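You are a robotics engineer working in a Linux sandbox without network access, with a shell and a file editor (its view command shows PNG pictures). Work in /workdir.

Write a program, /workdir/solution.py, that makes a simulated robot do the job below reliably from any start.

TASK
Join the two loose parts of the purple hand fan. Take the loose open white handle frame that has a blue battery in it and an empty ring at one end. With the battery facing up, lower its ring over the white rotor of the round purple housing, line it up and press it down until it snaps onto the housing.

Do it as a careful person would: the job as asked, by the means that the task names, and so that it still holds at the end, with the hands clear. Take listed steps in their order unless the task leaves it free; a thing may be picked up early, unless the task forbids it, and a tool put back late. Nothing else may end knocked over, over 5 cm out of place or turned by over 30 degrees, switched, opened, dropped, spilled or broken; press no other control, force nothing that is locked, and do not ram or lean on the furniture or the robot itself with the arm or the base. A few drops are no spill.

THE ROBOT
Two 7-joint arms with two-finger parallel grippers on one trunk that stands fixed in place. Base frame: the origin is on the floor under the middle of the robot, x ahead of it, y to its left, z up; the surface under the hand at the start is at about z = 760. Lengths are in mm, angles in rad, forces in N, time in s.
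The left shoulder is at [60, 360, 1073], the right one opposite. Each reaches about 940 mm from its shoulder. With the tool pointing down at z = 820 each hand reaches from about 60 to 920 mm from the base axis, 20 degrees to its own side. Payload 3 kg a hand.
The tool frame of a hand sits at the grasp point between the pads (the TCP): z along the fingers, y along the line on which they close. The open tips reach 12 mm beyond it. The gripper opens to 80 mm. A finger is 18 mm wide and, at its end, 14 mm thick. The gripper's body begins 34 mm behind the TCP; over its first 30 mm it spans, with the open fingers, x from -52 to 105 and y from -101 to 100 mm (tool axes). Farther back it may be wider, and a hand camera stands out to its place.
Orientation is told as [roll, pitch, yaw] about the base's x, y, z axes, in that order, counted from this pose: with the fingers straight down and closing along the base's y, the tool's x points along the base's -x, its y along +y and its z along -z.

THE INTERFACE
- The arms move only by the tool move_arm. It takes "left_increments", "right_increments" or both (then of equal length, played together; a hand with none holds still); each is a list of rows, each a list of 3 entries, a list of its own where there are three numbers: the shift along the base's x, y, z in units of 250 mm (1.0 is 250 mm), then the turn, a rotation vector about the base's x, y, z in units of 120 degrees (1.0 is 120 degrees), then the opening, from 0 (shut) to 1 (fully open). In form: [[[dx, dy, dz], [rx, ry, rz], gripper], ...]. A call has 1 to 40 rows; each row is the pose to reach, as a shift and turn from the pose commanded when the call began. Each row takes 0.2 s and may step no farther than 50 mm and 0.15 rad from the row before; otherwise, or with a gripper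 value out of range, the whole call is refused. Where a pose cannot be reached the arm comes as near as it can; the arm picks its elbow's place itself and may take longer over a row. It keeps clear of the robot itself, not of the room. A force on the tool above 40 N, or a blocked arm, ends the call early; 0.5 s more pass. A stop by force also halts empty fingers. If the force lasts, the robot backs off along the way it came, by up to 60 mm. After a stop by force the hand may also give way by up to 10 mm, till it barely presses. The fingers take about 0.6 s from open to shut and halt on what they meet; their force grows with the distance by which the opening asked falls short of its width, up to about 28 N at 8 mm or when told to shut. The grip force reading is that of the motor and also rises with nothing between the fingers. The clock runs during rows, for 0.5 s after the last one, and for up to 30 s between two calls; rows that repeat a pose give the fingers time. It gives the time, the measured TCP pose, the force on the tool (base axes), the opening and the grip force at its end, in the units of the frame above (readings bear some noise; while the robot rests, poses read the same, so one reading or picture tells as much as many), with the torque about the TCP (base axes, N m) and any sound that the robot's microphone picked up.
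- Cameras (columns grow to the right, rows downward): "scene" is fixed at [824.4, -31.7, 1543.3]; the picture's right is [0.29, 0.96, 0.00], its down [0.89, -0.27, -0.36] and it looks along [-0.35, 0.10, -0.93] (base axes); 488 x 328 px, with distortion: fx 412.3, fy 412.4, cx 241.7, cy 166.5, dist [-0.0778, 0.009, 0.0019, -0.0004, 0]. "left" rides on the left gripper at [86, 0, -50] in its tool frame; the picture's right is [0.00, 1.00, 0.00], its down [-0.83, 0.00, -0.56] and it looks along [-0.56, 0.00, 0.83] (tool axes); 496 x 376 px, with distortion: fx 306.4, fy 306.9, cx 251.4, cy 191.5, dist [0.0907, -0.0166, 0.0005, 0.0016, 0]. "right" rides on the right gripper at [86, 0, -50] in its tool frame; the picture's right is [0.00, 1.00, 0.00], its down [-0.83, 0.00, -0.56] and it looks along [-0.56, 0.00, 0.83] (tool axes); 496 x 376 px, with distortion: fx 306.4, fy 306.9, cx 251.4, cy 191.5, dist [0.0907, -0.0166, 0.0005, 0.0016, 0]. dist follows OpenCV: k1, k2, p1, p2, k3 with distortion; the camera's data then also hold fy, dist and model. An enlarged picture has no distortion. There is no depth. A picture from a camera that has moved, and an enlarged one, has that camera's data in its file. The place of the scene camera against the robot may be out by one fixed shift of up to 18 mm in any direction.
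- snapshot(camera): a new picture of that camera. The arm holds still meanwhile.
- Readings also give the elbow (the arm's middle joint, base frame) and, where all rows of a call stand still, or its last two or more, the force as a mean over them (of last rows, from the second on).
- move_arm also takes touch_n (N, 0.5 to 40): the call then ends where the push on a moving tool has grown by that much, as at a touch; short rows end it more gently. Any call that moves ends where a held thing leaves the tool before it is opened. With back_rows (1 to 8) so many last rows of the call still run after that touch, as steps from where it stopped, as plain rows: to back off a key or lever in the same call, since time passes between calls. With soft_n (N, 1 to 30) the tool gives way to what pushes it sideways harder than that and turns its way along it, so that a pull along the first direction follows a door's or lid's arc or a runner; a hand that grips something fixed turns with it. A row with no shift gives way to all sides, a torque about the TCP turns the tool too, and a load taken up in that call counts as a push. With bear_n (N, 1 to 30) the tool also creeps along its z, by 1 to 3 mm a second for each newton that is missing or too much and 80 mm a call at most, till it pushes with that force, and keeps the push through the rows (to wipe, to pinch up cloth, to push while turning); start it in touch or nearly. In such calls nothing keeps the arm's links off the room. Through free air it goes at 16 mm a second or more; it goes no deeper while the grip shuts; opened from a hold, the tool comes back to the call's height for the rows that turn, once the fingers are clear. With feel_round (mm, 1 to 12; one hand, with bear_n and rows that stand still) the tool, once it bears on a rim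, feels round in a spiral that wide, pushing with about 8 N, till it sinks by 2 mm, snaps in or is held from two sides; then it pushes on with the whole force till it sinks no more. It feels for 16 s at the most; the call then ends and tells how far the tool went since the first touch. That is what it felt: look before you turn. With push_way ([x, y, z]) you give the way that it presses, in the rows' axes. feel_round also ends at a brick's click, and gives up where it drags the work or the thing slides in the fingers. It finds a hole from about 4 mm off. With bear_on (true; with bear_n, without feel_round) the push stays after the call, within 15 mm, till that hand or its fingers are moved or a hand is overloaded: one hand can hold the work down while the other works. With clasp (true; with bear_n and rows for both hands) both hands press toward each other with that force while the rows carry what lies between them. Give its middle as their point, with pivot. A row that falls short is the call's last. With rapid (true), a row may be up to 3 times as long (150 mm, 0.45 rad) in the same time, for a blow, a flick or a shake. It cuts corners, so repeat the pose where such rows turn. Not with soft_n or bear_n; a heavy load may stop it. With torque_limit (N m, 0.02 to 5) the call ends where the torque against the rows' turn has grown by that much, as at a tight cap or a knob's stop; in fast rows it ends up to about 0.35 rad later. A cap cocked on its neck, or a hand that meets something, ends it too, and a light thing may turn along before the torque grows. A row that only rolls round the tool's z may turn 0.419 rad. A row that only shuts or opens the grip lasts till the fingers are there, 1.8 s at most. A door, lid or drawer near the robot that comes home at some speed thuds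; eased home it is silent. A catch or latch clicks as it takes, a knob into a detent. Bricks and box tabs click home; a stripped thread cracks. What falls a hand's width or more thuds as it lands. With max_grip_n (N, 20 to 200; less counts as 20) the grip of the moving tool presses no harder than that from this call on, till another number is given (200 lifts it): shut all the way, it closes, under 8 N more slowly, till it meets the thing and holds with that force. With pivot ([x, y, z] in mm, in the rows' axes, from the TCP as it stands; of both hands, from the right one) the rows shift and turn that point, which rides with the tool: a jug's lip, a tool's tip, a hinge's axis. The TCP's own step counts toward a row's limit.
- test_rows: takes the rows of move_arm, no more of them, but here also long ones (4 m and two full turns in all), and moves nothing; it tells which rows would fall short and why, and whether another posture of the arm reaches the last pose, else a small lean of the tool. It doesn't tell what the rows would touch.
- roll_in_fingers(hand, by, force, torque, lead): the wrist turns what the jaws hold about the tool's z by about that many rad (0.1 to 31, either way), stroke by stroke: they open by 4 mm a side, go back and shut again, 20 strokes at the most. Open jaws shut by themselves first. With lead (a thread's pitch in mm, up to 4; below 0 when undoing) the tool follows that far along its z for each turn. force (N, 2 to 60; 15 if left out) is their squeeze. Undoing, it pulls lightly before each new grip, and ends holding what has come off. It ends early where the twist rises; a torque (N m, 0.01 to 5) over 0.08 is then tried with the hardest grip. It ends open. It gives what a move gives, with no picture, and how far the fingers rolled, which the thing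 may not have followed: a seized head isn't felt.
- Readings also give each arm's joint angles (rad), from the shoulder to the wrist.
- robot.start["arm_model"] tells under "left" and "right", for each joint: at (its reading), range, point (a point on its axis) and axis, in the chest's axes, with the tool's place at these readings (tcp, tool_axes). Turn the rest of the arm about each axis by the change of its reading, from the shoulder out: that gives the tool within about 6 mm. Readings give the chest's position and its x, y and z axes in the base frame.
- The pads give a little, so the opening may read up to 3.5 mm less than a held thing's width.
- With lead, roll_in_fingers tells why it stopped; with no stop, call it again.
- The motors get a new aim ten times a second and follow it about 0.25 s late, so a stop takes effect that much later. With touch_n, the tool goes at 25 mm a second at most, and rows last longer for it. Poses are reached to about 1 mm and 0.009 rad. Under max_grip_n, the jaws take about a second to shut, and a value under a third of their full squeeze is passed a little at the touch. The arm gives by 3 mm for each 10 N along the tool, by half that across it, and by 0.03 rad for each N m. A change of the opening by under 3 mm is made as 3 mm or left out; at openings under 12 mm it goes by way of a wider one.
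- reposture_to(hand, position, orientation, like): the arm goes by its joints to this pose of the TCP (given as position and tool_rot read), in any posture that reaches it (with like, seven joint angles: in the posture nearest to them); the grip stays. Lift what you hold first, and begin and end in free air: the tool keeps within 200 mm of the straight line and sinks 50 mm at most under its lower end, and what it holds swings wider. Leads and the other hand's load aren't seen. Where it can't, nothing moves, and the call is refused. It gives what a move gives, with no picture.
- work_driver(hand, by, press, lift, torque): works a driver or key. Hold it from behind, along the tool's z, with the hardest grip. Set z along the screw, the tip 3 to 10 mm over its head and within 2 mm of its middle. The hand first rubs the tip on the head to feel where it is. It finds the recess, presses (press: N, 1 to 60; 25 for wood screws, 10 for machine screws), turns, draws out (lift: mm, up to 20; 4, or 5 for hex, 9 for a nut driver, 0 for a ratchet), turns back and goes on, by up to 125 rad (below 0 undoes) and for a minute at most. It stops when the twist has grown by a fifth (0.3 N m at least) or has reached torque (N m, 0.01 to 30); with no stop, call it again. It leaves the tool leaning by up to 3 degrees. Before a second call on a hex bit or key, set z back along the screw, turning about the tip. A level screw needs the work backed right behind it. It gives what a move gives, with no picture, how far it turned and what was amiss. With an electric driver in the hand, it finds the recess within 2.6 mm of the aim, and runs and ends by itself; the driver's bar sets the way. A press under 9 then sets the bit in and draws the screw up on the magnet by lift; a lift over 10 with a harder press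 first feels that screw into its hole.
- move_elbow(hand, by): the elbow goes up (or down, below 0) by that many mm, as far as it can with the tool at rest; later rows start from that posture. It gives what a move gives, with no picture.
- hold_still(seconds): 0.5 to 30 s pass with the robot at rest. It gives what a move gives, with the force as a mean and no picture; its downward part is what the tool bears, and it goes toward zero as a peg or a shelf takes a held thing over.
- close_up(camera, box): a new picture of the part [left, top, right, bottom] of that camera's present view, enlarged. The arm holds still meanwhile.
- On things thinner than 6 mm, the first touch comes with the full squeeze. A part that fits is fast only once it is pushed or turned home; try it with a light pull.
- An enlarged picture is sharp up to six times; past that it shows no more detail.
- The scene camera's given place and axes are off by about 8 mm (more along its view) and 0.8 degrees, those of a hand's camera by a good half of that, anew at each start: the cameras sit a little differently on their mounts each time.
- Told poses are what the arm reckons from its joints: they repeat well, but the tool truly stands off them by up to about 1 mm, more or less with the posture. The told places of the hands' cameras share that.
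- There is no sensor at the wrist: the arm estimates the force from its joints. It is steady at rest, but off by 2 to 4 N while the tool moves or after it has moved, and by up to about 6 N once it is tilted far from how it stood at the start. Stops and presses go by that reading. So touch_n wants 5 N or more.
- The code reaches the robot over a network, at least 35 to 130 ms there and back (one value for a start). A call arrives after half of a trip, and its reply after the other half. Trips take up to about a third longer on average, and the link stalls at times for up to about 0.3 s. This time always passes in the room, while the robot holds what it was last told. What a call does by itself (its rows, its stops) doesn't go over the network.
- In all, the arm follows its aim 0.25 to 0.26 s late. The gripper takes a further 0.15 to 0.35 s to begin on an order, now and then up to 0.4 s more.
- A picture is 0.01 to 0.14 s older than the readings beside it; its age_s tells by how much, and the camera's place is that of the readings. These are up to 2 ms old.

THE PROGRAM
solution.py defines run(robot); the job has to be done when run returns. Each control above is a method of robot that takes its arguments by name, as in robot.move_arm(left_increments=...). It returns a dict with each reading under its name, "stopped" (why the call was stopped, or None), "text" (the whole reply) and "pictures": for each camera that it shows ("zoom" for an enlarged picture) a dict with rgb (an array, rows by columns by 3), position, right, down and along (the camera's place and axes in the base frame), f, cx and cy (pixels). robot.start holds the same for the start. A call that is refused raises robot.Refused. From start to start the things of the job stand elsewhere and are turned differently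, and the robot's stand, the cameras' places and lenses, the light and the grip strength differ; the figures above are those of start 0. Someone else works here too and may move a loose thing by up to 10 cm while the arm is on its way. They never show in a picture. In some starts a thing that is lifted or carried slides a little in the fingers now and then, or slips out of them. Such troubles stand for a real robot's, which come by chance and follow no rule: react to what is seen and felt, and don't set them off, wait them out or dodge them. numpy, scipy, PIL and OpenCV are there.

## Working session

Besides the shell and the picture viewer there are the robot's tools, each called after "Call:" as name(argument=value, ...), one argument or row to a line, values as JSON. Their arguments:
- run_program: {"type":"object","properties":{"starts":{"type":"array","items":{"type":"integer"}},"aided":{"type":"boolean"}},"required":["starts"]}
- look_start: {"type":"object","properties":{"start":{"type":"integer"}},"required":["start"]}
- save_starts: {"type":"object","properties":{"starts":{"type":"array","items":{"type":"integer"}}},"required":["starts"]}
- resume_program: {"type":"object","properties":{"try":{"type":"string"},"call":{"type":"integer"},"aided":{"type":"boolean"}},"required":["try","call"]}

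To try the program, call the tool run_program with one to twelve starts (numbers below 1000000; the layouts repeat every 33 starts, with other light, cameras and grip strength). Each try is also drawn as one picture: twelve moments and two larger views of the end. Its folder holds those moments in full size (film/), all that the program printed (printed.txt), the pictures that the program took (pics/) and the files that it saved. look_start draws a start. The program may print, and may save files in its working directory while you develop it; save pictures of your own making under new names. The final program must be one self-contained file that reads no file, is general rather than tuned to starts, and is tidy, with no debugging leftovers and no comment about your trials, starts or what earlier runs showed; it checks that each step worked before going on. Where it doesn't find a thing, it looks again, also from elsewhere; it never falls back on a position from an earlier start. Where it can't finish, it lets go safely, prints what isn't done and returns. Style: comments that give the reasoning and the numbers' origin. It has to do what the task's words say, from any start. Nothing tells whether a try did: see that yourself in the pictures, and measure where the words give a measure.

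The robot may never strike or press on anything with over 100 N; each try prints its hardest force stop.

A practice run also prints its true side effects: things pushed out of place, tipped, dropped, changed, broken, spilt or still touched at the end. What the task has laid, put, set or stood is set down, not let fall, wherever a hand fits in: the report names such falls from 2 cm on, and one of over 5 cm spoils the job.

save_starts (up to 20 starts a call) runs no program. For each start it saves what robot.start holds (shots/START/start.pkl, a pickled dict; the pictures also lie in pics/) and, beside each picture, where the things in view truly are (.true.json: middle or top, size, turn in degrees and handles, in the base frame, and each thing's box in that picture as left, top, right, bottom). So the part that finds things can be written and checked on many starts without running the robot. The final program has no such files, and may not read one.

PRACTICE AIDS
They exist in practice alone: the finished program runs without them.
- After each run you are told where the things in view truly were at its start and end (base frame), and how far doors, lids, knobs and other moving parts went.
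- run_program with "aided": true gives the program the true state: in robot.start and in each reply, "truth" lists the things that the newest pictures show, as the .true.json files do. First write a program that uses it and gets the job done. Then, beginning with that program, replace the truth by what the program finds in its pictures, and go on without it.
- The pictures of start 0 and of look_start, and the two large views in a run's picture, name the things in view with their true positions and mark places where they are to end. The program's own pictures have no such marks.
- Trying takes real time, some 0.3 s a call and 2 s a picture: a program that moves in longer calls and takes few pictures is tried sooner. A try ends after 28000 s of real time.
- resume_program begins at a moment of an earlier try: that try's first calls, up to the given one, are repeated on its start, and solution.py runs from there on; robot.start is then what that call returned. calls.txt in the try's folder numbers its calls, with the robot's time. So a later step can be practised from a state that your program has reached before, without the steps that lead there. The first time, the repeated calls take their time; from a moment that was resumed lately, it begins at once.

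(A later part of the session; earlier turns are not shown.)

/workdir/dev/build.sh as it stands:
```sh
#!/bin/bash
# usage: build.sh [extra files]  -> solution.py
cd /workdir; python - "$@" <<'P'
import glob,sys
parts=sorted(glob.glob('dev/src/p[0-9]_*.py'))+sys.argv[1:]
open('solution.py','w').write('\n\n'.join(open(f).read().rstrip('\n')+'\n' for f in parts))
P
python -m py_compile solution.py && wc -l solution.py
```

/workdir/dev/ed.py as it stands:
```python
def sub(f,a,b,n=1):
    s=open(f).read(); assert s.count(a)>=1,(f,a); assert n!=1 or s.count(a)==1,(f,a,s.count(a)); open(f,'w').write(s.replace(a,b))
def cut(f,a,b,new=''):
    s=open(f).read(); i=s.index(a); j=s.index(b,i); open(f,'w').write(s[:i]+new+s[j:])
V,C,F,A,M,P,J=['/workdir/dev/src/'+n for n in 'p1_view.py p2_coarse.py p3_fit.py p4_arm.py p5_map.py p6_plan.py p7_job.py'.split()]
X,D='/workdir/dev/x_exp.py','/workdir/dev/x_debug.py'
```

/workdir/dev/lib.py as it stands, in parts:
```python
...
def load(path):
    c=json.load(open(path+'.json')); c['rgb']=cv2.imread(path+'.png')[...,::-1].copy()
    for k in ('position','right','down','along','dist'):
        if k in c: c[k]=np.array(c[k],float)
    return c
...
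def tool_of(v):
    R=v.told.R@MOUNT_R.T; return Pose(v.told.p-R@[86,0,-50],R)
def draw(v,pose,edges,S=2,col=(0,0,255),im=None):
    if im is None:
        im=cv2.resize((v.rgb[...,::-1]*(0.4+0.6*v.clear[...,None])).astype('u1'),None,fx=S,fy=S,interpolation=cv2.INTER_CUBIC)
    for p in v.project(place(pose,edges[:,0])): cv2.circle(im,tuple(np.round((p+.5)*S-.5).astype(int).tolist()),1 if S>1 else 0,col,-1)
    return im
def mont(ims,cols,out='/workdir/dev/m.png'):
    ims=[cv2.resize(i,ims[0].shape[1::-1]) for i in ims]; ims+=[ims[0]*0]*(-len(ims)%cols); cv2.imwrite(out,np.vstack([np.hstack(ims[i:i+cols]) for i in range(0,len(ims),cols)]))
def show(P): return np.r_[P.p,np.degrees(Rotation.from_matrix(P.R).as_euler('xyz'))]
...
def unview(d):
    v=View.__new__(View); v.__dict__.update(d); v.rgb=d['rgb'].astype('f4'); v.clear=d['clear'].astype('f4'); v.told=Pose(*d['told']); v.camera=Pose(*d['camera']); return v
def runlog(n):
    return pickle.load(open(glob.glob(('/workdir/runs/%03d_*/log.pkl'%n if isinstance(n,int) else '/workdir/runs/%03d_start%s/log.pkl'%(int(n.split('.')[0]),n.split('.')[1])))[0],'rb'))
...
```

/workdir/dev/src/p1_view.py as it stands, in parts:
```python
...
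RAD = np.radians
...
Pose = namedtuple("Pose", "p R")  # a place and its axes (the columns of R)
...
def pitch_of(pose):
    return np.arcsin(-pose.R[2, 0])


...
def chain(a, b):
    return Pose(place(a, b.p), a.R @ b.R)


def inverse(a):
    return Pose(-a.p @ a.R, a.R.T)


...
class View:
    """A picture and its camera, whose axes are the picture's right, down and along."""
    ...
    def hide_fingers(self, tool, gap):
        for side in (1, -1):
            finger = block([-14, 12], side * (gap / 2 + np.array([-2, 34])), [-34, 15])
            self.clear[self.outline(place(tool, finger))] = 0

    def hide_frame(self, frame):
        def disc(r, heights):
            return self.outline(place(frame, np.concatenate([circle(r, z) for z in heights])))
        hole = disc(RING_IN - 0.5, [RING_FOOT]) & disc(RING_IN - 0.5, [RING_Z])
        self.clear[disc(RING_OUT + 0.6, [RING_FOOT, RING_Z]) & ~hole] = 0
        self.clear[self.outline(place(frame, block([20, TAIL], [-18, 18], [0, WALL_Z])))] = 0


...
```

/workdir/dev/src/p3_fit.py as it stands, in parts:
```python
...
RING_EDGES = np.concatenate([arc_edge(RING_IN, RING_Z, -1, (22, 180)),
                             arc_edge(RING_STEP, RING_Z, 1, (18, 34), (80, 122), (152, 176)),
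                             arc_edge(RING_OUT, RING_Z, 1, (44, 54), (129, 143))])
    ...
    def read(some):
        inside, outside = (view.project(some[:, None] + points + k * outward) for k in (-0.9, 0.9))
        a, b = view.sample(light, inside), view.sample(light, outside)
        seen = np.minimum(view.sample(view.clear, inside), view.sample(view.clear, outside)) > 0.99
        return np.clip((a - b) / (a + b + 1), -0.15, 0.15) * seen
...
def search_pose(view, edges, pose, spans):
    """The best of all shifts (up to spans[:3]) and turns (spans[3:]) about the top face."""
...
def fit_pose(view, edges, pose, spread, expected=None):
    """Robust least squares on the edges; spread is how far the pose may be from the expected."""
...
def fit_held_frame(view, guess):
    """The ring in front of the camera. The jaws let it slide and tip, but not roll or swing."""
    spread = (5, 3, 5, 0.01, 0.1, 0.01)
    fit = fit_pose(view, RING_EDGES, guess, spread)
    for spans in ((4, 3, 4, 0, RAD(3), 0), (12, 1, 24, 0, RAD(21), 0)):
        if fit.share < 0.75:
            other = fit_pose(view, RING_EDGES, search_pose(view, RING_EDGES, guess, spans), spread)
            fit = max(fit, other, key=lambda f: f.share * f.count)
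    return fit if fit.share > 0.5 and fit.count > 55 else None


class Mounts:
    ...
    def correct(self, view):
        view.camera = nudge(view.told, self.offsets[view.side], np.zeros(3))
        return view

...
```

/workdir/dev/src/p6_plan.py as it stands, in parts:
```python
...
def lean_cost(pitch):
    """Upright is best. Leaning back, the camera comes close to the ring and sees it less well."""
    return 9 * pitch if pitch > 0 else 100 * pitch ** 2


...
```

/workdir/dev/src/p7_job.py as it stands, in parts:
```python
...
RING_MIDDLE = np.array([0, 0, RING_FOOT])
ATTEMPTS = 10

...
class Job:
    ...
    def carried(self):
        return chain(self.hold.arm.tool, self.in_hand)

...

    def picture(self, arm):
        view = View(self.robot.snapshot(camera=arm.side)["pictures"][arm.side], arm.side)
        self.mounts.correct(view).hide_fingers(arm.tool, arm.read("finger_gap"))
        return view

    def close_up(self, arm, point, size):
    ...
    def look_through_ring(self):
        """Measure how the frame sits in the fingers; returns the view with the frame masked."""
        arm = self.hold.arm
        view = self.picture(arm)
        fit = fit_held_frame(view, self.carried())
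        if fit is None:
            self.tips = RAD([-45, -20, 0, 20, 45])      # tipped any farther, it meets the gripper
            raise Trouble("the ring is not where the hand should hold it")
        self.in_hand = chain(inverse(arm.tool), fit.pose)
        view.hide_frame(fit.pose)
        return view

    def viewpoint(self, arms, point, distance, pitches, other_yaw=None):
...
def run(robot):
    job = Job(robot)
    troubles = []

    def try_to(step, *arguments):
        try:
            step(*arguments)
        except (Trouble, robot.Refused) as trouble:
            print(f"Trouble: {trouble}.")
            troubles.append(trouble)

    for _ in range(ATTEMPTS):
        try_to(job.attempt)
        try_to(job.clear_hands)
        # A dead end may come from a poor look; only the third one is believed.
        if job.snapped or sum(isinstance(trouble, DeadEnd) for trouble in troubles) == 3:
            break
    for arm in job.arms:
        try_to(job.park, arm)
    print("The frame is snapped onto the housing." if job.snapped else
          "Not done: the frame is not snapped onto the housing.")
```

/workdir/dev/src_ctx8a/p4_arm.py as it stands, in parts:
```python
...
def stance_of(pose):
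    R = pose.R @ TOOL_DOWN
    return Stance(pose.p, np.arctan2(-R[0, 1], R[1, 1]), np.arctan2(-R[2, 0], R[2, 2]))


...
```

```bash
cd /workdir; cp -r dev/src dev/src_ctx9a; cat > /tmp/e1.py <<'P'
exec(open('dev/ed.py').read())
sub(J,'''    def picture(self, arm):
        view = View(self.robot.snapshot(camera=arm.side)["pictures"][arm.side], arm.side)
        self.mounts.correct(view).hide_fingers(arm.tool, arm.read("finger_gap"))
        return view
''','''    def bare_picture(self, arm):
        return self.mounts.correct(View(self.robot.snapshot(camera=arm.side)["pictures"][arm.side], arm.side))

    def picture(self, arm):
        view = self.bare_picture(arm)
        view.hide_fingers(arm.tool, arm.read("finger_gap"))
        return view
''')
sub(J,'''        view = self.picture(arm)
        fit = fit_held_frame(view, self.carried())''','''        view = self.bare_picture(arm)               # the ring is in front of the fingers
        fit = fit_held_frame(view, self.carried())''')
sub(J,'''        view.hide_frame(fit.pose)
''','''        view.hide_frame(fit.pose)
        view.hide_fingers(arm.tool, arm.read("finger_gap"))
''')
sub(J,'ATTEMPTS = 10','ATTEMPTS = 20')
P
python /tmp/e1.py; cat dev/lib.py | head -60; cat > dev/t_held2.py <<'P'
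exec(open('dev/lib.py').read())
from multiprocessing import Pool
def raw(view, guess):
    spread = (5, 3, 5, 0.01, 0.1, 0.01)
    fit = fit_pose(view, RING_EDGES, guess, spread)
    for spans in ((4, 3, 4, 0, RAD(3), 0), (12, 1, 24, 0, RAD(21), 0)):
        if fit.share < 0.75:
            other = fit_pose(view, RING_EDGES, search_pose(view, RING_EDGES, guess, spans), spread)
            fit = max(fit, other, key=lambda f: f.share * f.count)
    return fit
def one(d):
    out=[]
    if not os.path.exists(d+'/log.pkl'): return []
    for i,e in enumerate(pickle.load(open(d+'/log.pkl','rb'))):
        if e[0]!='fit_held_frame': continue
        _,v,g,a,r=e; v=unview(v); v.clear[:]=1; g=Pose(*g)
        n=raw(v,g)
        lean=np.degrees(stance_of(tool_of(v)).pitch-pitch_of(g))
        out.append((os.path.basename(d),i,lean,r and (round(float(r[1]),2),r[2]),(round(float(n.share),2),n.count),
           show(chain(inverse(g),n.pose)), show(chain(inverse(Pose(*r[0])),n.pose)) if n and r else None))
    return out
ds=[d for a in sys.argv[1:] for d in sorted(glob.glob('/workdir/runs/%s'%a))]
with Pool(2) as p: R=[x for l in p.imap(one,ds) for x in l]
print(len(R))
for r in R:
    if r[4][0]<0.62 or r[6] is None or abs(r[6][:3]).max()>1: print(r[0],r[1],round(r[2]),r[3],r[4],'vs guess',r[5],'vs old',r[6])
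P
OMP_NUM_THREADS=1 python dev/t_held2.py '03[0-3]*' '02[6-9]*'
```

```text
import json,glob,os,sys,numpy as np,cv2
for f in sorted(glob.glob('/workdir/dev/src/p[1-6]_*.py')): exec(open(f).read())
np.set_printoptions(precision=2,suppress=True,linewidth=200)
def load(path):
    c=json.load(open(path+'.json')); c['rgb']=cv2.imread(path+'.png')[...,::-1].copy()
    for k in ('position','right','down','along','dist'):
        if k in c: c[k]=np.array(c[k],float)
    return c
MOUNT_R=np.array([[0,1,0],[-.8277,0,-.5613],[-.5613,0,.8277]]).T
def tool_of(v):
    R=v.told.R@MOUNT_R.T; return Pose(v.told.p-R@[86,0,-50],R)
def draw(v,pose,edges,S=2,col=(0,0,255),im=None):
    if im is None:
        im=cv2.resize((v.rgb[...,::-1]*(0.4+0.6*v.clear[...,None])).astype('u1'),None,fx=S,fy=S,interpolation=cv2.INTER_CUBIC)
    for p in v.project(place(pose,edges[:,0])): cv2.circle(im,tuple(np.round((p+.5)*S-.5).astype(int).tolist()),1 if S>1 else 0,col,-1)
    return im
def mont(ims,cols,out='/workdir/dev/m.png'):
    ims=[cv2.resize(i,ims[0].shape[1::-1]) for i in ims]; ims+=[ims[0]*0]*(-len(ims)%cols); cv2.imwrite(out,np.vstack([np.hstack(ims[i:i+cols]) for i in range(0,len(ims),cols)]))
def show(P): return np.r_[P.p,np.degrees(Rotation.from_matrix(P.R).as_euler('xyz'))]
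import pickle
def unview(d):
    v=View.__new__(View); v.__dict__.update(d); v.rgb=d['rgb'].astype('f4'); v.clear=d['clear'].astype('f4'); v.told=Pose(*d['told']); v.camera=Pose(*d['camera']); return v
def runlog(n):
    return pickle.load(open(glob.glob(('/workdir/runs/%03d_*/log.pkl'%n if isinstance(n,int) else '/workdir/runs/%03d_start%s/log.pkl'%(int(n.split('.')[0]),n.split('.')[1])))[0],'rb'))
from collections import namedtuple
Survey = namedtuple("Survey", "middle views parts")
class FakeRobot:
    def __init__(s,n): s.start=pickle.load(open('/workdir/shots/%d/start.pkl'%n,'rb'))
def unplan(e):
    _,sv,table,h,f,home=e
    return [[unview(x) for x in vs] for vs in sv],table,Pose(*h),f and Pose(*f),Pose(*home)
def mapim(M,sv,h,f,S=2,box=(450,1050,-600,600)):
    rgb=np.zeros(M.grid.shape,'f4')
    for s in sv:
        a,k=s[0].lay_flat(M.grid); rgb[k]=a[k]
    hm=cv2.applyColorMap(np.clip(M.heights*3.5,0,255).astype('u1'),cv2.COLORMAP_JET)
    hm[(M.heights<7)]=60; hm[(M.heights<7)&M.bare]=(0,110,0); hm[(M.inside==0)&(M.heights<7)]=0
    ph=M.parts(h,f)>0; hm[ph&~ndimage.binary_erosion(ph)]=255
    r0,c0=M.cells(np.array([box[0],box[2],0.])); r1,c1=M.cells(np.array([box[1],box[3],0.]))
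    cr=lambda a: cv2.resize(np.ascontiguousarray(a[r0:r1,c0:c1].transpose(1,0,2)),None,fx=S,fy=S,interpolation=cv2.INTER_NEAREST)
    return np.vstack([cr(rgb[...,::-1].astype('u1')),cr(hm)])
236
030_start9 29 -3 None (0.39, 180) vs guess [-1.24 -0.71  8.5   1.17  8.13  0.  ] vs old None
031_start11 34 -6 (0.64, 154) (0.6, 180) vs guess [-0.77 -0.3   3.53 -0.63  3.61 -0.  ] vs old [ 0.05 -0.01 -0.   -0.06 -0.09 -0.  ]
032_start79 19 -18 (0.63, 119) (0.52, 170) vs guess [-0.05  0.02  0.01 -0.06  0.12 -0.  ] vs old [-0.07 -0.01 -0.04 -0.04  0.18  0.  ]
032_start79 20 -18 None (0.5, 155) vs guess [-0.5   0.07  5.73 -0.41  5.72 -0.  ] vs old None
033_start92 14 -21 None (0.34, 90) vs guess [-0.17  1.14  1.82  0.04 -3.07  0.  ] vs old None
033_start92 19 -21 None (0.9, 93) vs guess [-0.83 -0.22  0.41  0.04  0.22  0.  ] vs old None
033_start92 38 -17 None (0.8, 98) vs guess [ 0.31 -0.12 -0.41  0.03  0.11  0.  ] vs old None
033_start92 43 -17 None (0.4, 118) vs guess [-2.07 -1.72 -4.86  0.09 -0.2   0.  ] vs old None
033_start92 62 -17 None (0.8, 118) vs guess [-1.09 -1.22  2.73  0.19  2.65  0.  ] vs old None
033_start98 12 -21 (0.79, 117) (0.56, 173) vs guess [ 0.01  0.18  0.13 -0.01  0.11 -0.  ] vs old [ 0.03 -0.01  0.03 -0.04 -0.09  0.  ]
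027_start31 12 -9 (0.63, 137) (0.52, 180) vs guess [-0.62  0.08  6.    0.59  4.84 -0.  ] vs old [ 0.02 -0.    0.01 -0.02 -0.05  0.  ]
028_start26 27 -22 (0.75, 128) (0.59, 180) vs guess [ 0.06 -0.2   0.05 -0.03  0.42 -0.  ] vs old [-0.16 -0.   -0.09  0.02  0.41  0.  ]
```

```bash
cd /workdir; cat > dev/t_held3.py <<'P'
exec(open('dev/t_held2.py').read().split('def one')[0])
ims=[]
for n,i in (('30.9',29),('32.79',19),('32.79',20),('33.92',14),('33.92',43),('33.92',19),('33.98',12),('27.31',12),('33.92',62)):
    _,v,g,a,r=runlog(n)[i]; v=unview(v); v.clear[:]=1; g=Pose(*g)
    f=raw(v,g); im=draw(v,g,RING_EDGES,col=(255,0,0)); im=draw(v,f.pose,RING_EDGES,im=im)
    cv2.putText(im,f'{n} {i} {f.share:.2f} {f.count}',(10,40),0,1.2,(0,255,255),2)
    ims.append(cv2.resize(im,None,fx=.65,fy=.65,interpolation=cv2.INTER_AREA))
mont(ims,3)
P
python dev/t_held3.py
```

```text
(no output)
```

View /workdir/dev/m.png

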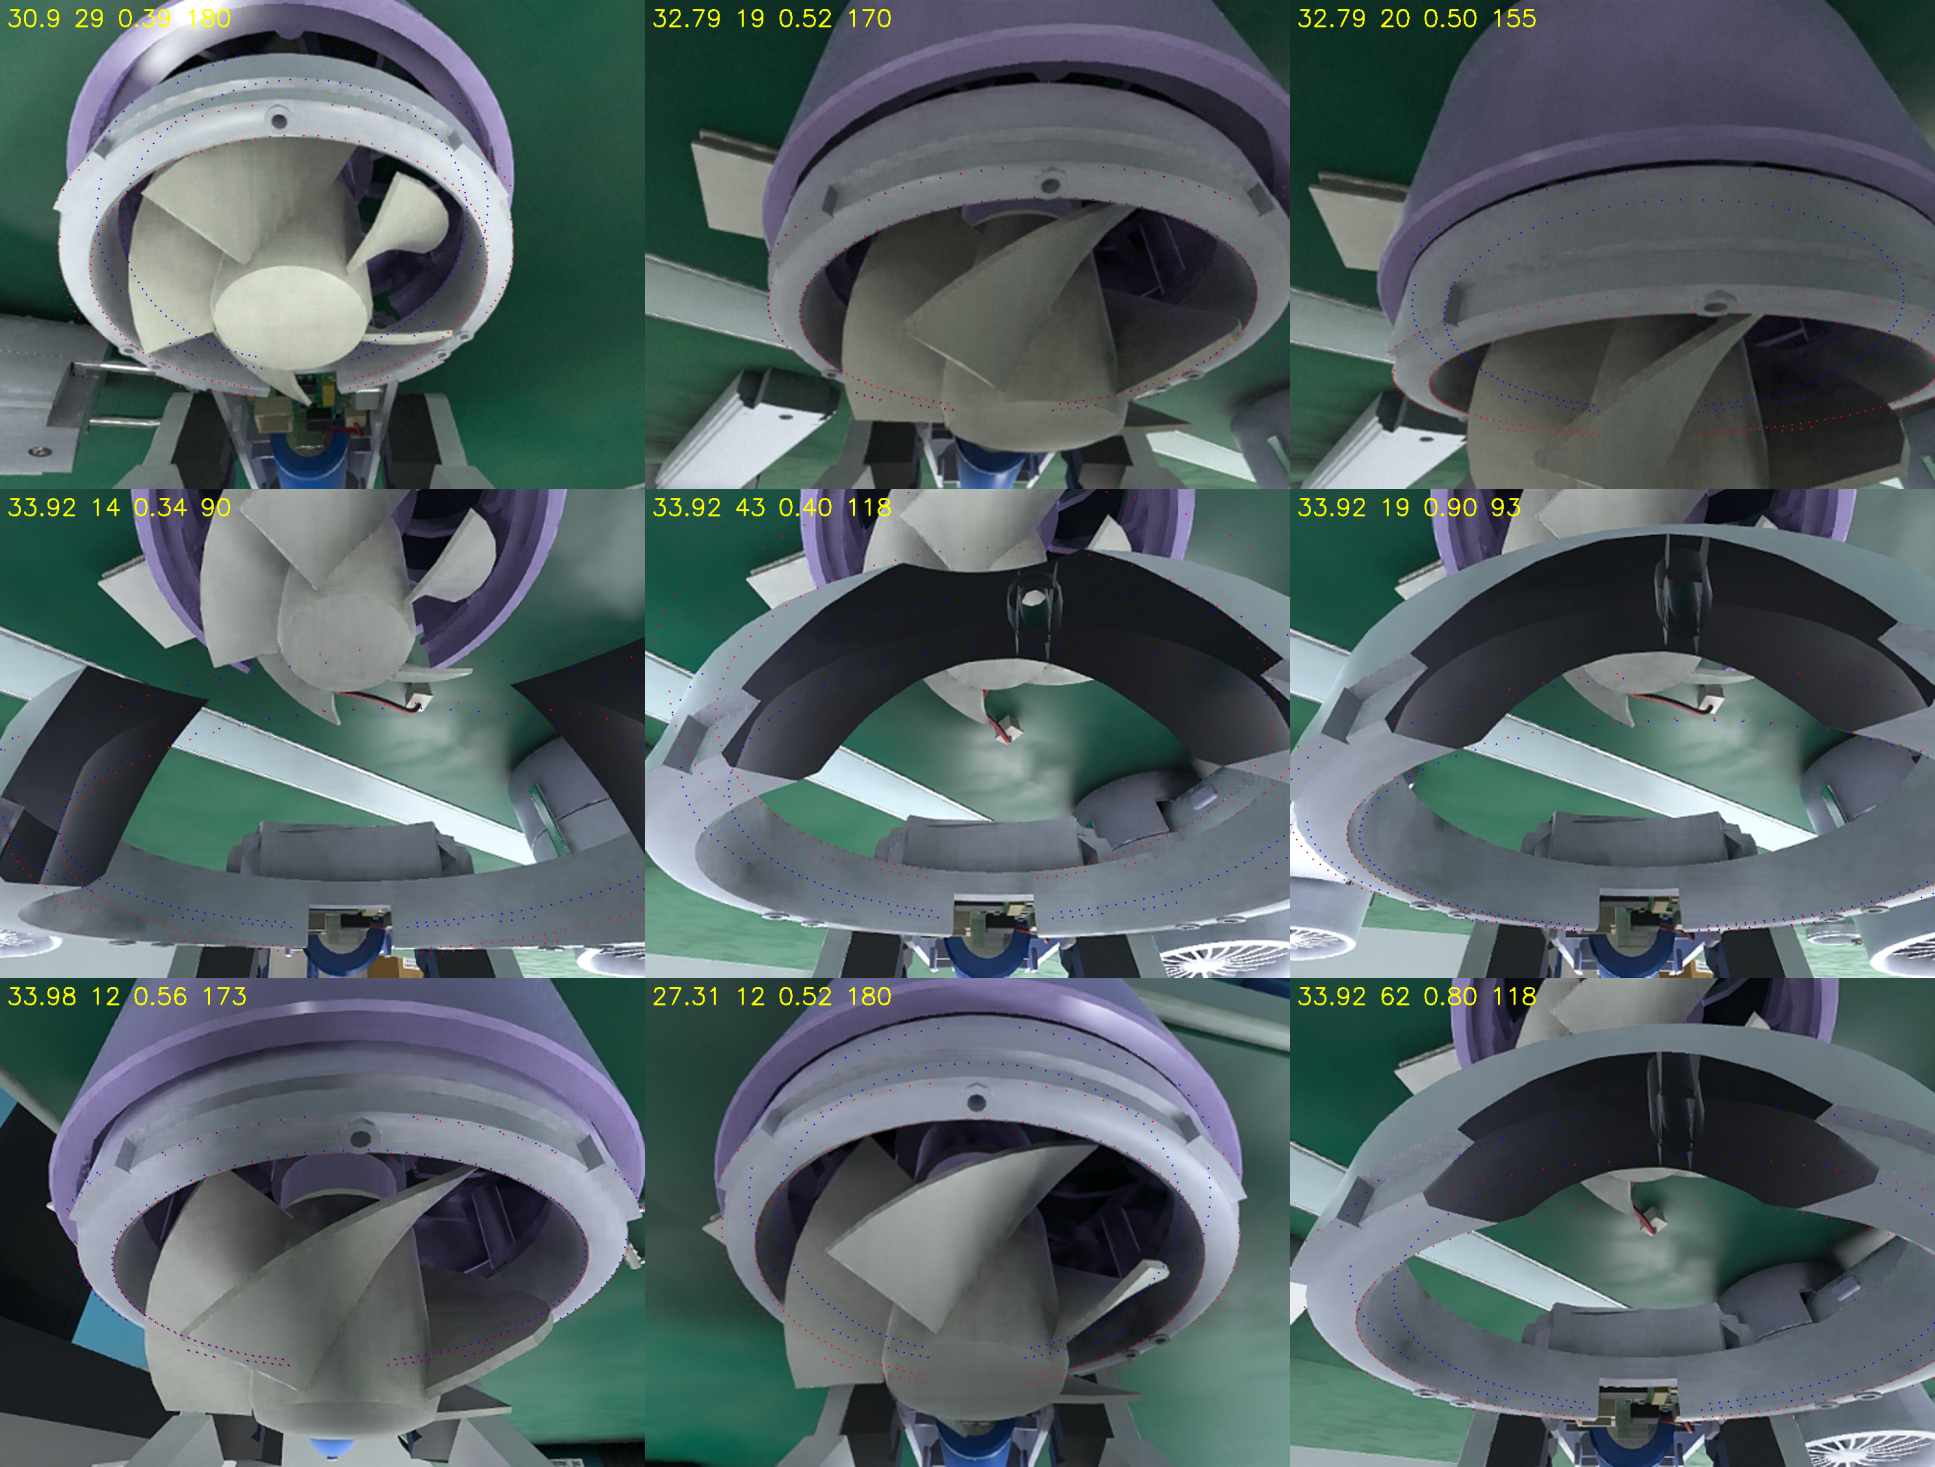

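```bash
cd /workdir; cat > /tmp/e2.py <<'P'
exec(open('dev/ed.py').read())
sub(F,'''    return fit if fit.share > 0.5 and fit.count > 55 else None''','''    return fit if fit.share > 0.45 and fit.count > 55 else None      # the rotor may hide half of it''')
sub(P,'''    return 9 * pitch if pitch > 0 else 100 * pitch ** 2''','''    return 9 * pitch if pitch > 0 else 100 * pitch ** 2 + 120 * max(-pitch - RAD(17), 0)''')
sub(J,'''only the third one is believed.''','''only the fourth one is believed.''')
sub(J,'''for trouble in troubles) == 3:''','''for trouble in troubles) == 4:''')
P
python /tmp/e2.py; dev/build.sh dev/x_debug.py; cat dev/t_plans_all.py; OMP_NUM_THREADS=1 timeout 550 python dev/t_plans_all.py '033*'
```

```text
1749 solution.py
exec(open('dev/lib.py').read())
import time
from multiprocessing import Pool
def one(d):
  out=[]; seen=set()
  for i,e in enumerate([e for e in pickle.load(open(d+'/log.pkl','rb')) if e[0]=='plan']):
    sv,table,h,f,home=unplan(e); key=float(sv[0][0].rgb.sum())
    if key in seen: continue
    seen.add(key)
    M=TableMap(sv,table,h,f)
    r=FakeRobot(int(d.split('start')[1])%33); arms=[Arm(r,'left'),Arm(r,'right')]
    t=time.process_time(); s=os.path.basename(d)+'(L%d) #%d'%(int(d.split('start')[1])%33,i)
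    for _ in range(4):
        P=Planner(arms,M,h,f); p=P.plan(home)
        if p is None: s+=' NOPLAN'; break
        if p.shift:
            a,b=p.shift.path[0],p.shift.path[-1]; h=Pose(np.r_[b.p[:2],table],turn('z',b.yaw-a.yaw)@h.R)
            s+=f' shift({p.shift.arm.side[0]}{np.degrees(a.pitch):.0f},{np.linalg.norm(b.p-a.p):.0f}mm,{np.degrees(b.yaw-a.yaw):.0f}deg,drag{np.linalg.norm(place(h,LEAD_MIDDLE)-place(home,LEAD_MIDDLE)):.0f},c{p.cost:.0f})'
        elif not p.direct:
            spot,hold=P.resting_place(f,RIM_OUT+15,P.picking_holds()[:6],P.seating_holds(h)[:6])
            if spot is None: s+=' NOREST'; break
            s+=f' relay({hold.arm.side[0]}{np.degrees(hold.lean):.0f}@{hold.at:.0f},{np.linalg.norm(spot.p-f.p):.0f}mm,{np.degrees(wrap(heading(spot)-heading(f))):.0f}deg)'; f=spot
        else: s+=f' join({p.hold.arm.side[0]}{np.degrees(p.hold.lean):.0f},c{p.cost:.0f},room{P.room_cost(h)})'; break
    out.append(s+f' {time.process_time()-t:.0f}s')
  return '\n'.join(out)
ds=[d for a in sys.argv[1:] for d in sorted(glob.glob('/workdir/runs/%s'%a))]
with Pool(4) as p:
    for l in p.imap(one,ds): print(l)
033_start100(L1) #0 shift(r0,15mm,20deg,drag25,c21) relay(l0@84,39mm,75deg) join(r0,c0,room0) 4s
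033_start101(L2) #0 shift(r0,19mm,40deg,drag36,c40) relay(l0@84,65mm,90deg) join(r0,c12,room12) 4s
033_start90(L24) #0 relay(l14@98,148mm,0deg) join(r0,c0,room0) 10s
033_start91(L25) #0 NOPLAN 1s
033_start91(L25) #1 shift(r0,24mm,40deg,drag13,c12) join(r0,c0,room0) 2s
033_start92(L26) #0 shift(r10,13mm,10deg,drag19,c35) relay(l7@84,141mm,0deg) join(r-17,c13,room0) 5s
033_start92(L26) #2 shift(r10,13mm,10deg,drag19,c23) join(r-17,c13,room0) 3s
033_start92(L26) #3 shift(r10,13mm,10deg,drag19,c23) join(r-17,c13,room0) 3s
033_start92(L26) #4 shift(r10,13mm,10deg,drag19,c23) join(r-17,c13,room0) 1s
033_start92(L26) #6 join(r-17,c13,room0) 0s
033_start92(L26) #7 join(r-17,c13,room0) 0s
033_start92(L26) #8 join(r-17,c13,room0) 0s
033_start92(L26) #9 join(r-17,c13,room0) 0s
033_start92(L26) #10 join(r-17,c13,room0) 0s
033_start92(L26) #11 join(r-17,c13,room0) 0s
033_start93(L27) #0 join(l20,c5,room0) 0s
033_start94(L28) #0 relay(l20@84,93mm,15deg) join(r0,c0,room0) 4s
033_start95(L29) #0 shift(l0,10mm,-20deg,drag12,c8) join(r0,c0,room0) 1s
033_start96(L30) #0 relay(l14@112,256mm,0deg) join(r0,c0,room0) 5s
033_start96(L30) #1 relay(l7@124,189mm,0deg) join(r0,c0,room0) 5s
033_start96(L30) #3 join(r0,c0,room0) 0smultiprocessing.pool.RemoteTraceback: 
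"""
Traceback (most recent call last):
  File "/workdir/dev/t_plans_all.py", line 6, in one
    for i,e in enumerate([e for e in pickle.load(open(d+'/log.pkl','rb')) if e[0]=='plan']):
                                                 ~~~~^^^^^^^^^^^^^^^^^^^
FileNotFoundError: [Errno 2] No such file or directory: '/workdir/runs/033_start97/log.pkl'
"""

The above exception was the direct cause of the following exception:

Traceback (most recent call last):
  File "/workdir/dev/t_plans_all.py", line 28, in <module>
    for l in p.imap(one,ds): print(l)
             ~~~~~~^^^^^^^^
FileNotFoundError: [Errno 2] No such file or directory: '/workdir/runs/033_start97/log.pkl'
```

Call:
run_program(
  starts=[125,124,112,113,130,102,103,104,105,106,107,108],
)

```text
start 125: the program ran to its end; ended at 243 s after 106 calls; force stops 0; side effects: none; picture: runs/035_start125/film.png
truly, at the start (base frame, mm): motor housing middle [851.0, -253.0, 773.0], turned 82.0 degrees; square hanging loop middle [629.0, -226.0, 761.0], turned 159.0 degrees; small screw middle [515.0, -414.0, 761.0], turned 16.0 degrees; screw tray middle [670.0, -408.0, 773.0], turned -129.0 degrees; small screw middle [521.0, -438.0, 761.0], turned 36.0 degrees; small screw middle [529.0, -442.0, 761.0], turned -109.0 degrees; small screw middle [525.0, -444.0, 761.0], turned -123.0 degrees; small screw middle [536.0, -452.0, 761.0], turned 28.0 degrees; small screw middle [530.0, -451.0, 761.0], turned 71.0 degrees; small screw middle [552.0, -456.0, 761.0], turned -94.0 degrees; small screw middle [523.0, -453.0, 761.0], turned 50.0 degrees; small screw middle [505.0, -445.0, 761.0], turned -159.0 degrees; small screw middle [544.0, -457.0, 761.0], turned -67.0 degrees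; small screw middle [518.0, -451.0, 761.0], turned -118.0 degrees; small screw middle [537.0, -458.0, 761.0], turned 142.0 degrees; small screw middle [527.0, -458.0, 761.0], turned -23.0 degrees
truly, at the end (base frame, mm): motor housing middle [845.0, -259.0, 776.0], turned 105.0 degrees; driver bit middle [539.0, -559.0, 778.0], turned to 0.0 degrees (shut 0.0, open 360.0); driver lever middle [448.0, -514.0, 802.0], turned to -0.0 degrees (shut 0.0, open 7.0); small screw middle [556.0, -489.0, 761.0], turned -149.0 degrees; small screw middle [556.0, -482.0, 761.0], turned 141.0 degrees; small screw middle [562.0, -472.0, 761.0], turned -124.0 degrees; small screw middle [554.0, -468.0, 761.0], turned 91.0 degrees; small screw middle [545.0, -469.0, 761.0], turned 81.0 degrees; small screw middle [538.0, -464.0, 761.0], turned -6.0 degrees; small screw middle [552.0, -456.0, 761.0], turned -94.0 degrees; small screw middle [544.0, -457.0, 761.0], turned -67.0 degrees; small screw middle [537.0, -458.0, 761.0], turned 142.0 degrees; electric screwdriver middle [440.0, -510.0, 778.0], turned -116.0 degrees; screw tray middle [670.0, -408.0, 773.0], turned -129.0 degrees; air speed tester middle [492.0, -786.0, 778.0], turned -135.0 degrees; fan rotor middle [336.0, -648.0, 796.0], turned to -0.0 degrees (shut 0.0, open 360.0)
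truly, parts that move: fan rotor turns from 0 (shut) to 360 (open) degrees: 0 at the start, 0 to 0 on the way, 0 at the end; fan rotor turns from 0 (shut) to 360 (open) degrees: -0 at the start, -0 to -0 on the way, -0 at the end; fan button slides from 0 (shut) to 1 (open) mm: -0 at the start, -0 to -0 on the way, -0 at the end; long carton flap turns from 0 (shut) to 180 (open) degrees: 215.6 at the start, 215.6 to 215.6 on the way, 215.6 at the end; fan rotor turns from 0 (shut) to 360 (open) degrees: 0 at the start, -0.2 to 0.3 on the way, -0 at the end; driver bit turns from 0 (shut) to 360 (open) degrees: 0 at the start, 0 to 0 on the way, 0 at the end; fan rotor turns from 0 (shut) to 360 (open) degrees: -0.1 at the start, -0.1 to -0.1 on the way, -0.1 at the end; fan rotor turns from 0 (shut) to 360 (open) degrees: -0.1 at the start, -0.1 to -0.1 on the way, -0.1 at the end
The frame is snapped onto the housing.

start 124: the program ran to its end; ended at 127 s after 65 calls; force stops 0; side effects: none; picture: runs/035_start124/film.png
truly, at the start (base frame, mm): motor housing middle [844.0, -304.0, 773.0], turned -38.0 degrees; square hanging loop middle [593.0, -262.0, 761.0], turned 159.0 degrees; small screw middle [494.0, -477.0, 761.0], turned -109.0 degrees; small screw middle [470.0, -480.0, 761.0], turned -159.0 degrees; battery cell middle [733.0, 3.0, 772.0], turned -135.0 degrees; small screw middle [490.0, -479.0, 761.0], turned -123.0 degrees; small screw middle [482.0, -486.0, 761.0], turned -118.0 degrees; small screw middle [495.0, -487.0, 761.0], turned 71.0 degrees; small screw middle [488.0, -488.0, 761.0], turned 50.0 degrees; small screw middle [469.0, -494.0, 761.0], turned 36.0 degrees; small screw middle [483.0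, -497.0, 761.0], turned 115.0 degrees; small screw middle [517.0, -492.0, 761.0], turned -94.0 degrees; small screw middle [492.0, -498.0, 761.0], turned 150.0 degrees; small screw middle [490.0, -501.0, 761.0], turned -26.0 degrees; small screw middle [480.0, -507.0, 761.0], turned -162.0 degrees; small screw middle [489.0, -507.0, 761.0], turned 126.0 degrees
truly, at the end (base frame, mm): motor housing middle [843.0, -291.0, 776.0], turned -8.0 degrees; driver bit middle [504.0, -595.0, 778.0], turned to 0.0 degrees (shut 0.0, open 360.0); small screw middle [521.0, -524.0, 761.0], turned -149.0 degrees; small screw middle [526.0, -507.0, 761.0], turned -124.0 degrees; small screw middle [521.0, -517.0, 761.0], turned 141.0 degrees; driver lever middle [413.0, -550.0, 802.0], turned to -0.0 degrees (shut 0.0, open 7.0); screw tray middle [634.0, -443.0, 773.0], turned -129.0 degrees; electric screwdriver middle [405.0, -546.0, 778.0], turned -116.0 degrees; screw tray middle [709.0, -396.0, 773.0], turned -131.0 degrees; air speed tester middle [457.0, -821.0, 778.0], turned -135.0 degrees; square hanging loop middle [593.0, -262.0, 761.0], turned 159.0 degrees; battery cell middle [831.0, -377.0, 777.0], turned -8.0 degrees; rear shell middle [772.0, 516.0, 663.0], turned 135.0 degrees; handle frame middle [836.0, -342.0, 781.0], turned -8.0 degrees; motor plug middle [839.0, -354.0, 764.0], turned -63.0 degrees; motor lead middle [837.0, -329.0, 770.0]
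truly, parts that move: fan rotor turns from 0 (shut) to 360 (open) degrees: 0 at the start, 0 to 0 on the way, -0 at the end; fan rotor turns from 0 (shut) to 360 (open) degrees: -0 at the start, -0 to -0 on the way, -0 at the end; fan button slides from 0 (shut) to 1 (open) mm: -0 at the start, -0 to -0 on the way, -0 at the end; long carton flap turns from 0 (shut) to 180 (open) degrees: 215.6 at the start, 215.6 to 215.6 on the way, 215.6 at the end; fan rotor turns from 0 (shut) to 360 (open) degrees: -0 at the start, -0 to 0.1 on the way, 0.1 at the end; fan rotor turns from 0 (shut) to 360 (open) degrees: -0 at the start, -0 to -0 on the way, -0 at the end; fan rotor turns from 0 (shut) to 360 (open) degrees: 0 at the start, 0 to 0 on the way, -0 at the end; fan rotor turns from 0 (shut) to 360 (open) degrees: 0.1 at the start, 0.1 to 0.1 on the way, 0.1 at the end
The frame is snapped onto the housing.

start 112: the program ran to its end; ended at 546 s after 257 calls; force stops 0; side effects: none; picture: runs/035_start112/film.png
truly, at the start (base frame, mm): motor housing middle [846.0, -306.0, 773.0], turned 34.0 degrees; small screw middle [515.0, -414.0, 761.0], turned 16.0 degrees; small screw middle [521.0, -438.0, 761.0], turned 36.0 degrees; small screw middle [505.0, -445.0, 761.0], turned -159.0 degrees; small screw middle [529.0, -442.0, 761.0], turned -109.0 degrees; small screw middle [525.0, -444.0, 761.0], turned -123.0 degrees; small screw middle [518.0, -451.0, 761.0], turned -118.0 degrees; small screw middle [530.0, -451.0, 761.0], turned 71.0 degrees; small screw middle [523.0, -453.0, 761.0], turned 50.0 degrees; small screw middle [536.0, -452.0, 761.0], turned 28.0 degrees; small screw middle [504.0, -459.0, 761.0], turned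 36.0 degrees; small screw middle [527.0, -458.0, 761.0], turned -23.0 degrees; small screw middle [518.0, -462.0, 761.0], turned 115.0 degrees; small screw middle [537.0, -458.0, 761.0], turned 142.0 degrees; small screw middle [527.0, -463.0, 761.0], turned 150.0 degrees; small screw middle [544.0, -457.0, 761.0], turned -67.0 degrees
truly, at the end (base frame, mm): motor housing middle [850.0, -309.0, 776.0], turned 29.0 degrees; driver bit middle [539.0, -559.0, 778.0], turned to 0.0 degrees (shut 0.0, open 360.0); driver lever middle [448.0, -514.0, 802.0], turned to -0.0 degrees (shut 0.0, open 7.0); small screw middle [556.0, -489.0, 761.0], turned -149.0 degrees; small screw middle [556.0, -482.0, 761.0], turned 141.0 degrees; small screw middle [562.0, -472.0, 761.0], turned -124.0 degrees; small screw middle [554.0, -468.0, 761.0], turned 91.0 degrees; small screw middle [545.0, -469.0, 761.0], turned 81.0 degrees; small screw middle [538.0, -464.0, 761.0], turned -6.0 degrees; small screw middle [552.0, -456.0, 761.0], turned -94.0 degrees; small screw middle [544.0, -457.0, 761.0], turned -67.0 degrees; electric screwdriver middle [440.0, -510.0, 778.0], turned -116.0 degrees; screw tray middle [670.0, -408.0, 773.0], turned -129.0 degrees; air speed tester middle [492.0, -786.0, 778.0], turned -135.0 degrees; vane wheel middle [560.0, -800.0, 783.0], turned to 0.0 degrees (shut 0.0, open 360.0); screw tray middle [745.0, -360.0, 773.0], turned -131.0 degrees
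truly, parts that move: fan rotor turns from 0 (shut) to 360 (open) degrees: 0 at the start, 0 to 0 on the way, 0 at the end; fan rotor turns from 0 (shut) to 360 (open) degrees: -0 at the start, -0 to -0 on the way, -0 at the end; fan button slides from 0 (shut) to 1 (open) mm: -0 at the start, -0 to -0 on the way, -0 at the end; long carton flap turns from 0 (shut) to 180 (open) degrees: 215.6 at the start, 215.6 to 215.6 on the way, 215.6 at the end; fan rotor turns from 0 (shut) to 360 (open) degrees: -0 at the start, -0.2 to 0.1 on the way, 0.1 at the end; fan rotor turns from 0 (shut) to 360 (open) degrees: 0 at the start, 0 to 0 on the way, 0 at the end; fan rotor turns from 0 (shut) to 360 (open) degrees: -0.2 at the start, -0.2 to -0.2 on the way, -0.2 at the end; driver bit turns from 0 (shut) to 360 (open) degrees: 0 at the start, 0 to 0 on the way, 0 at the end
Trouble: the right arm was stopped: stopped in row 4 (right hand): the held thing left the tool; the commanded pose is now the measured one.
Trouble: the parts do not come to lie as planned.
Trouble: the right arm was stopped: stopped in row 4 (right hand): the held thing left the tool; the commanded pose is now the measured one.
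Trouble: the frame has tipped too far in the fingers.
The frame is snapped onto the housing.

start 113: the program ran to its end; ended at 189 s after 81 calls; force stops 0; side effects: none; picture: runs/035_start113/film.png
truly, at the start (base frame, mm): motor housing middle [853.0, -266.0, 773.0], turned -25.0 degrees; small screw middle [515.0, -414.0, 761.0], turned 16.0 degrees; small screw middle [521.0, -438.0, 761.0], turned 36.0 degrees; small screw middle [505.0, -445.0, 761.0], turned -159.0 degrees; square hanging loop middle [629.0, -226.0, 761.0], turned 159.0 degrees; small screw middle [529.0, -442.0, 761.0], turned -109.0 degrees; small screw middle [525.0, -444.0, 761.0], turned -123.0 degrees; small screw middle [518.0, -451.0, 761.0], turned -118.0 degrees; small screw middle [523.0, -453.0, 761.0], turned 50.0 degrees; small screw middle [530.0, -451.0, 761.0], turned 71.0 degrees; small screw middle [504.0, -459.0, 761.0], turned 36.0 degrees; small screw middle [536.0, -452.0, 761.0], turned 28.0 degrees; small screw middle [527.0, -458.0, 761.0], turned -23.0 degrees; small screw middle [518.0, -462.0, 761.0], turned 115.0 degrees; small screw middle [537.0, -458.0, 761.0], turned 142.0 degrees; small screw middle [527.0, -463.0, 761.0], turned 150.0 degrees
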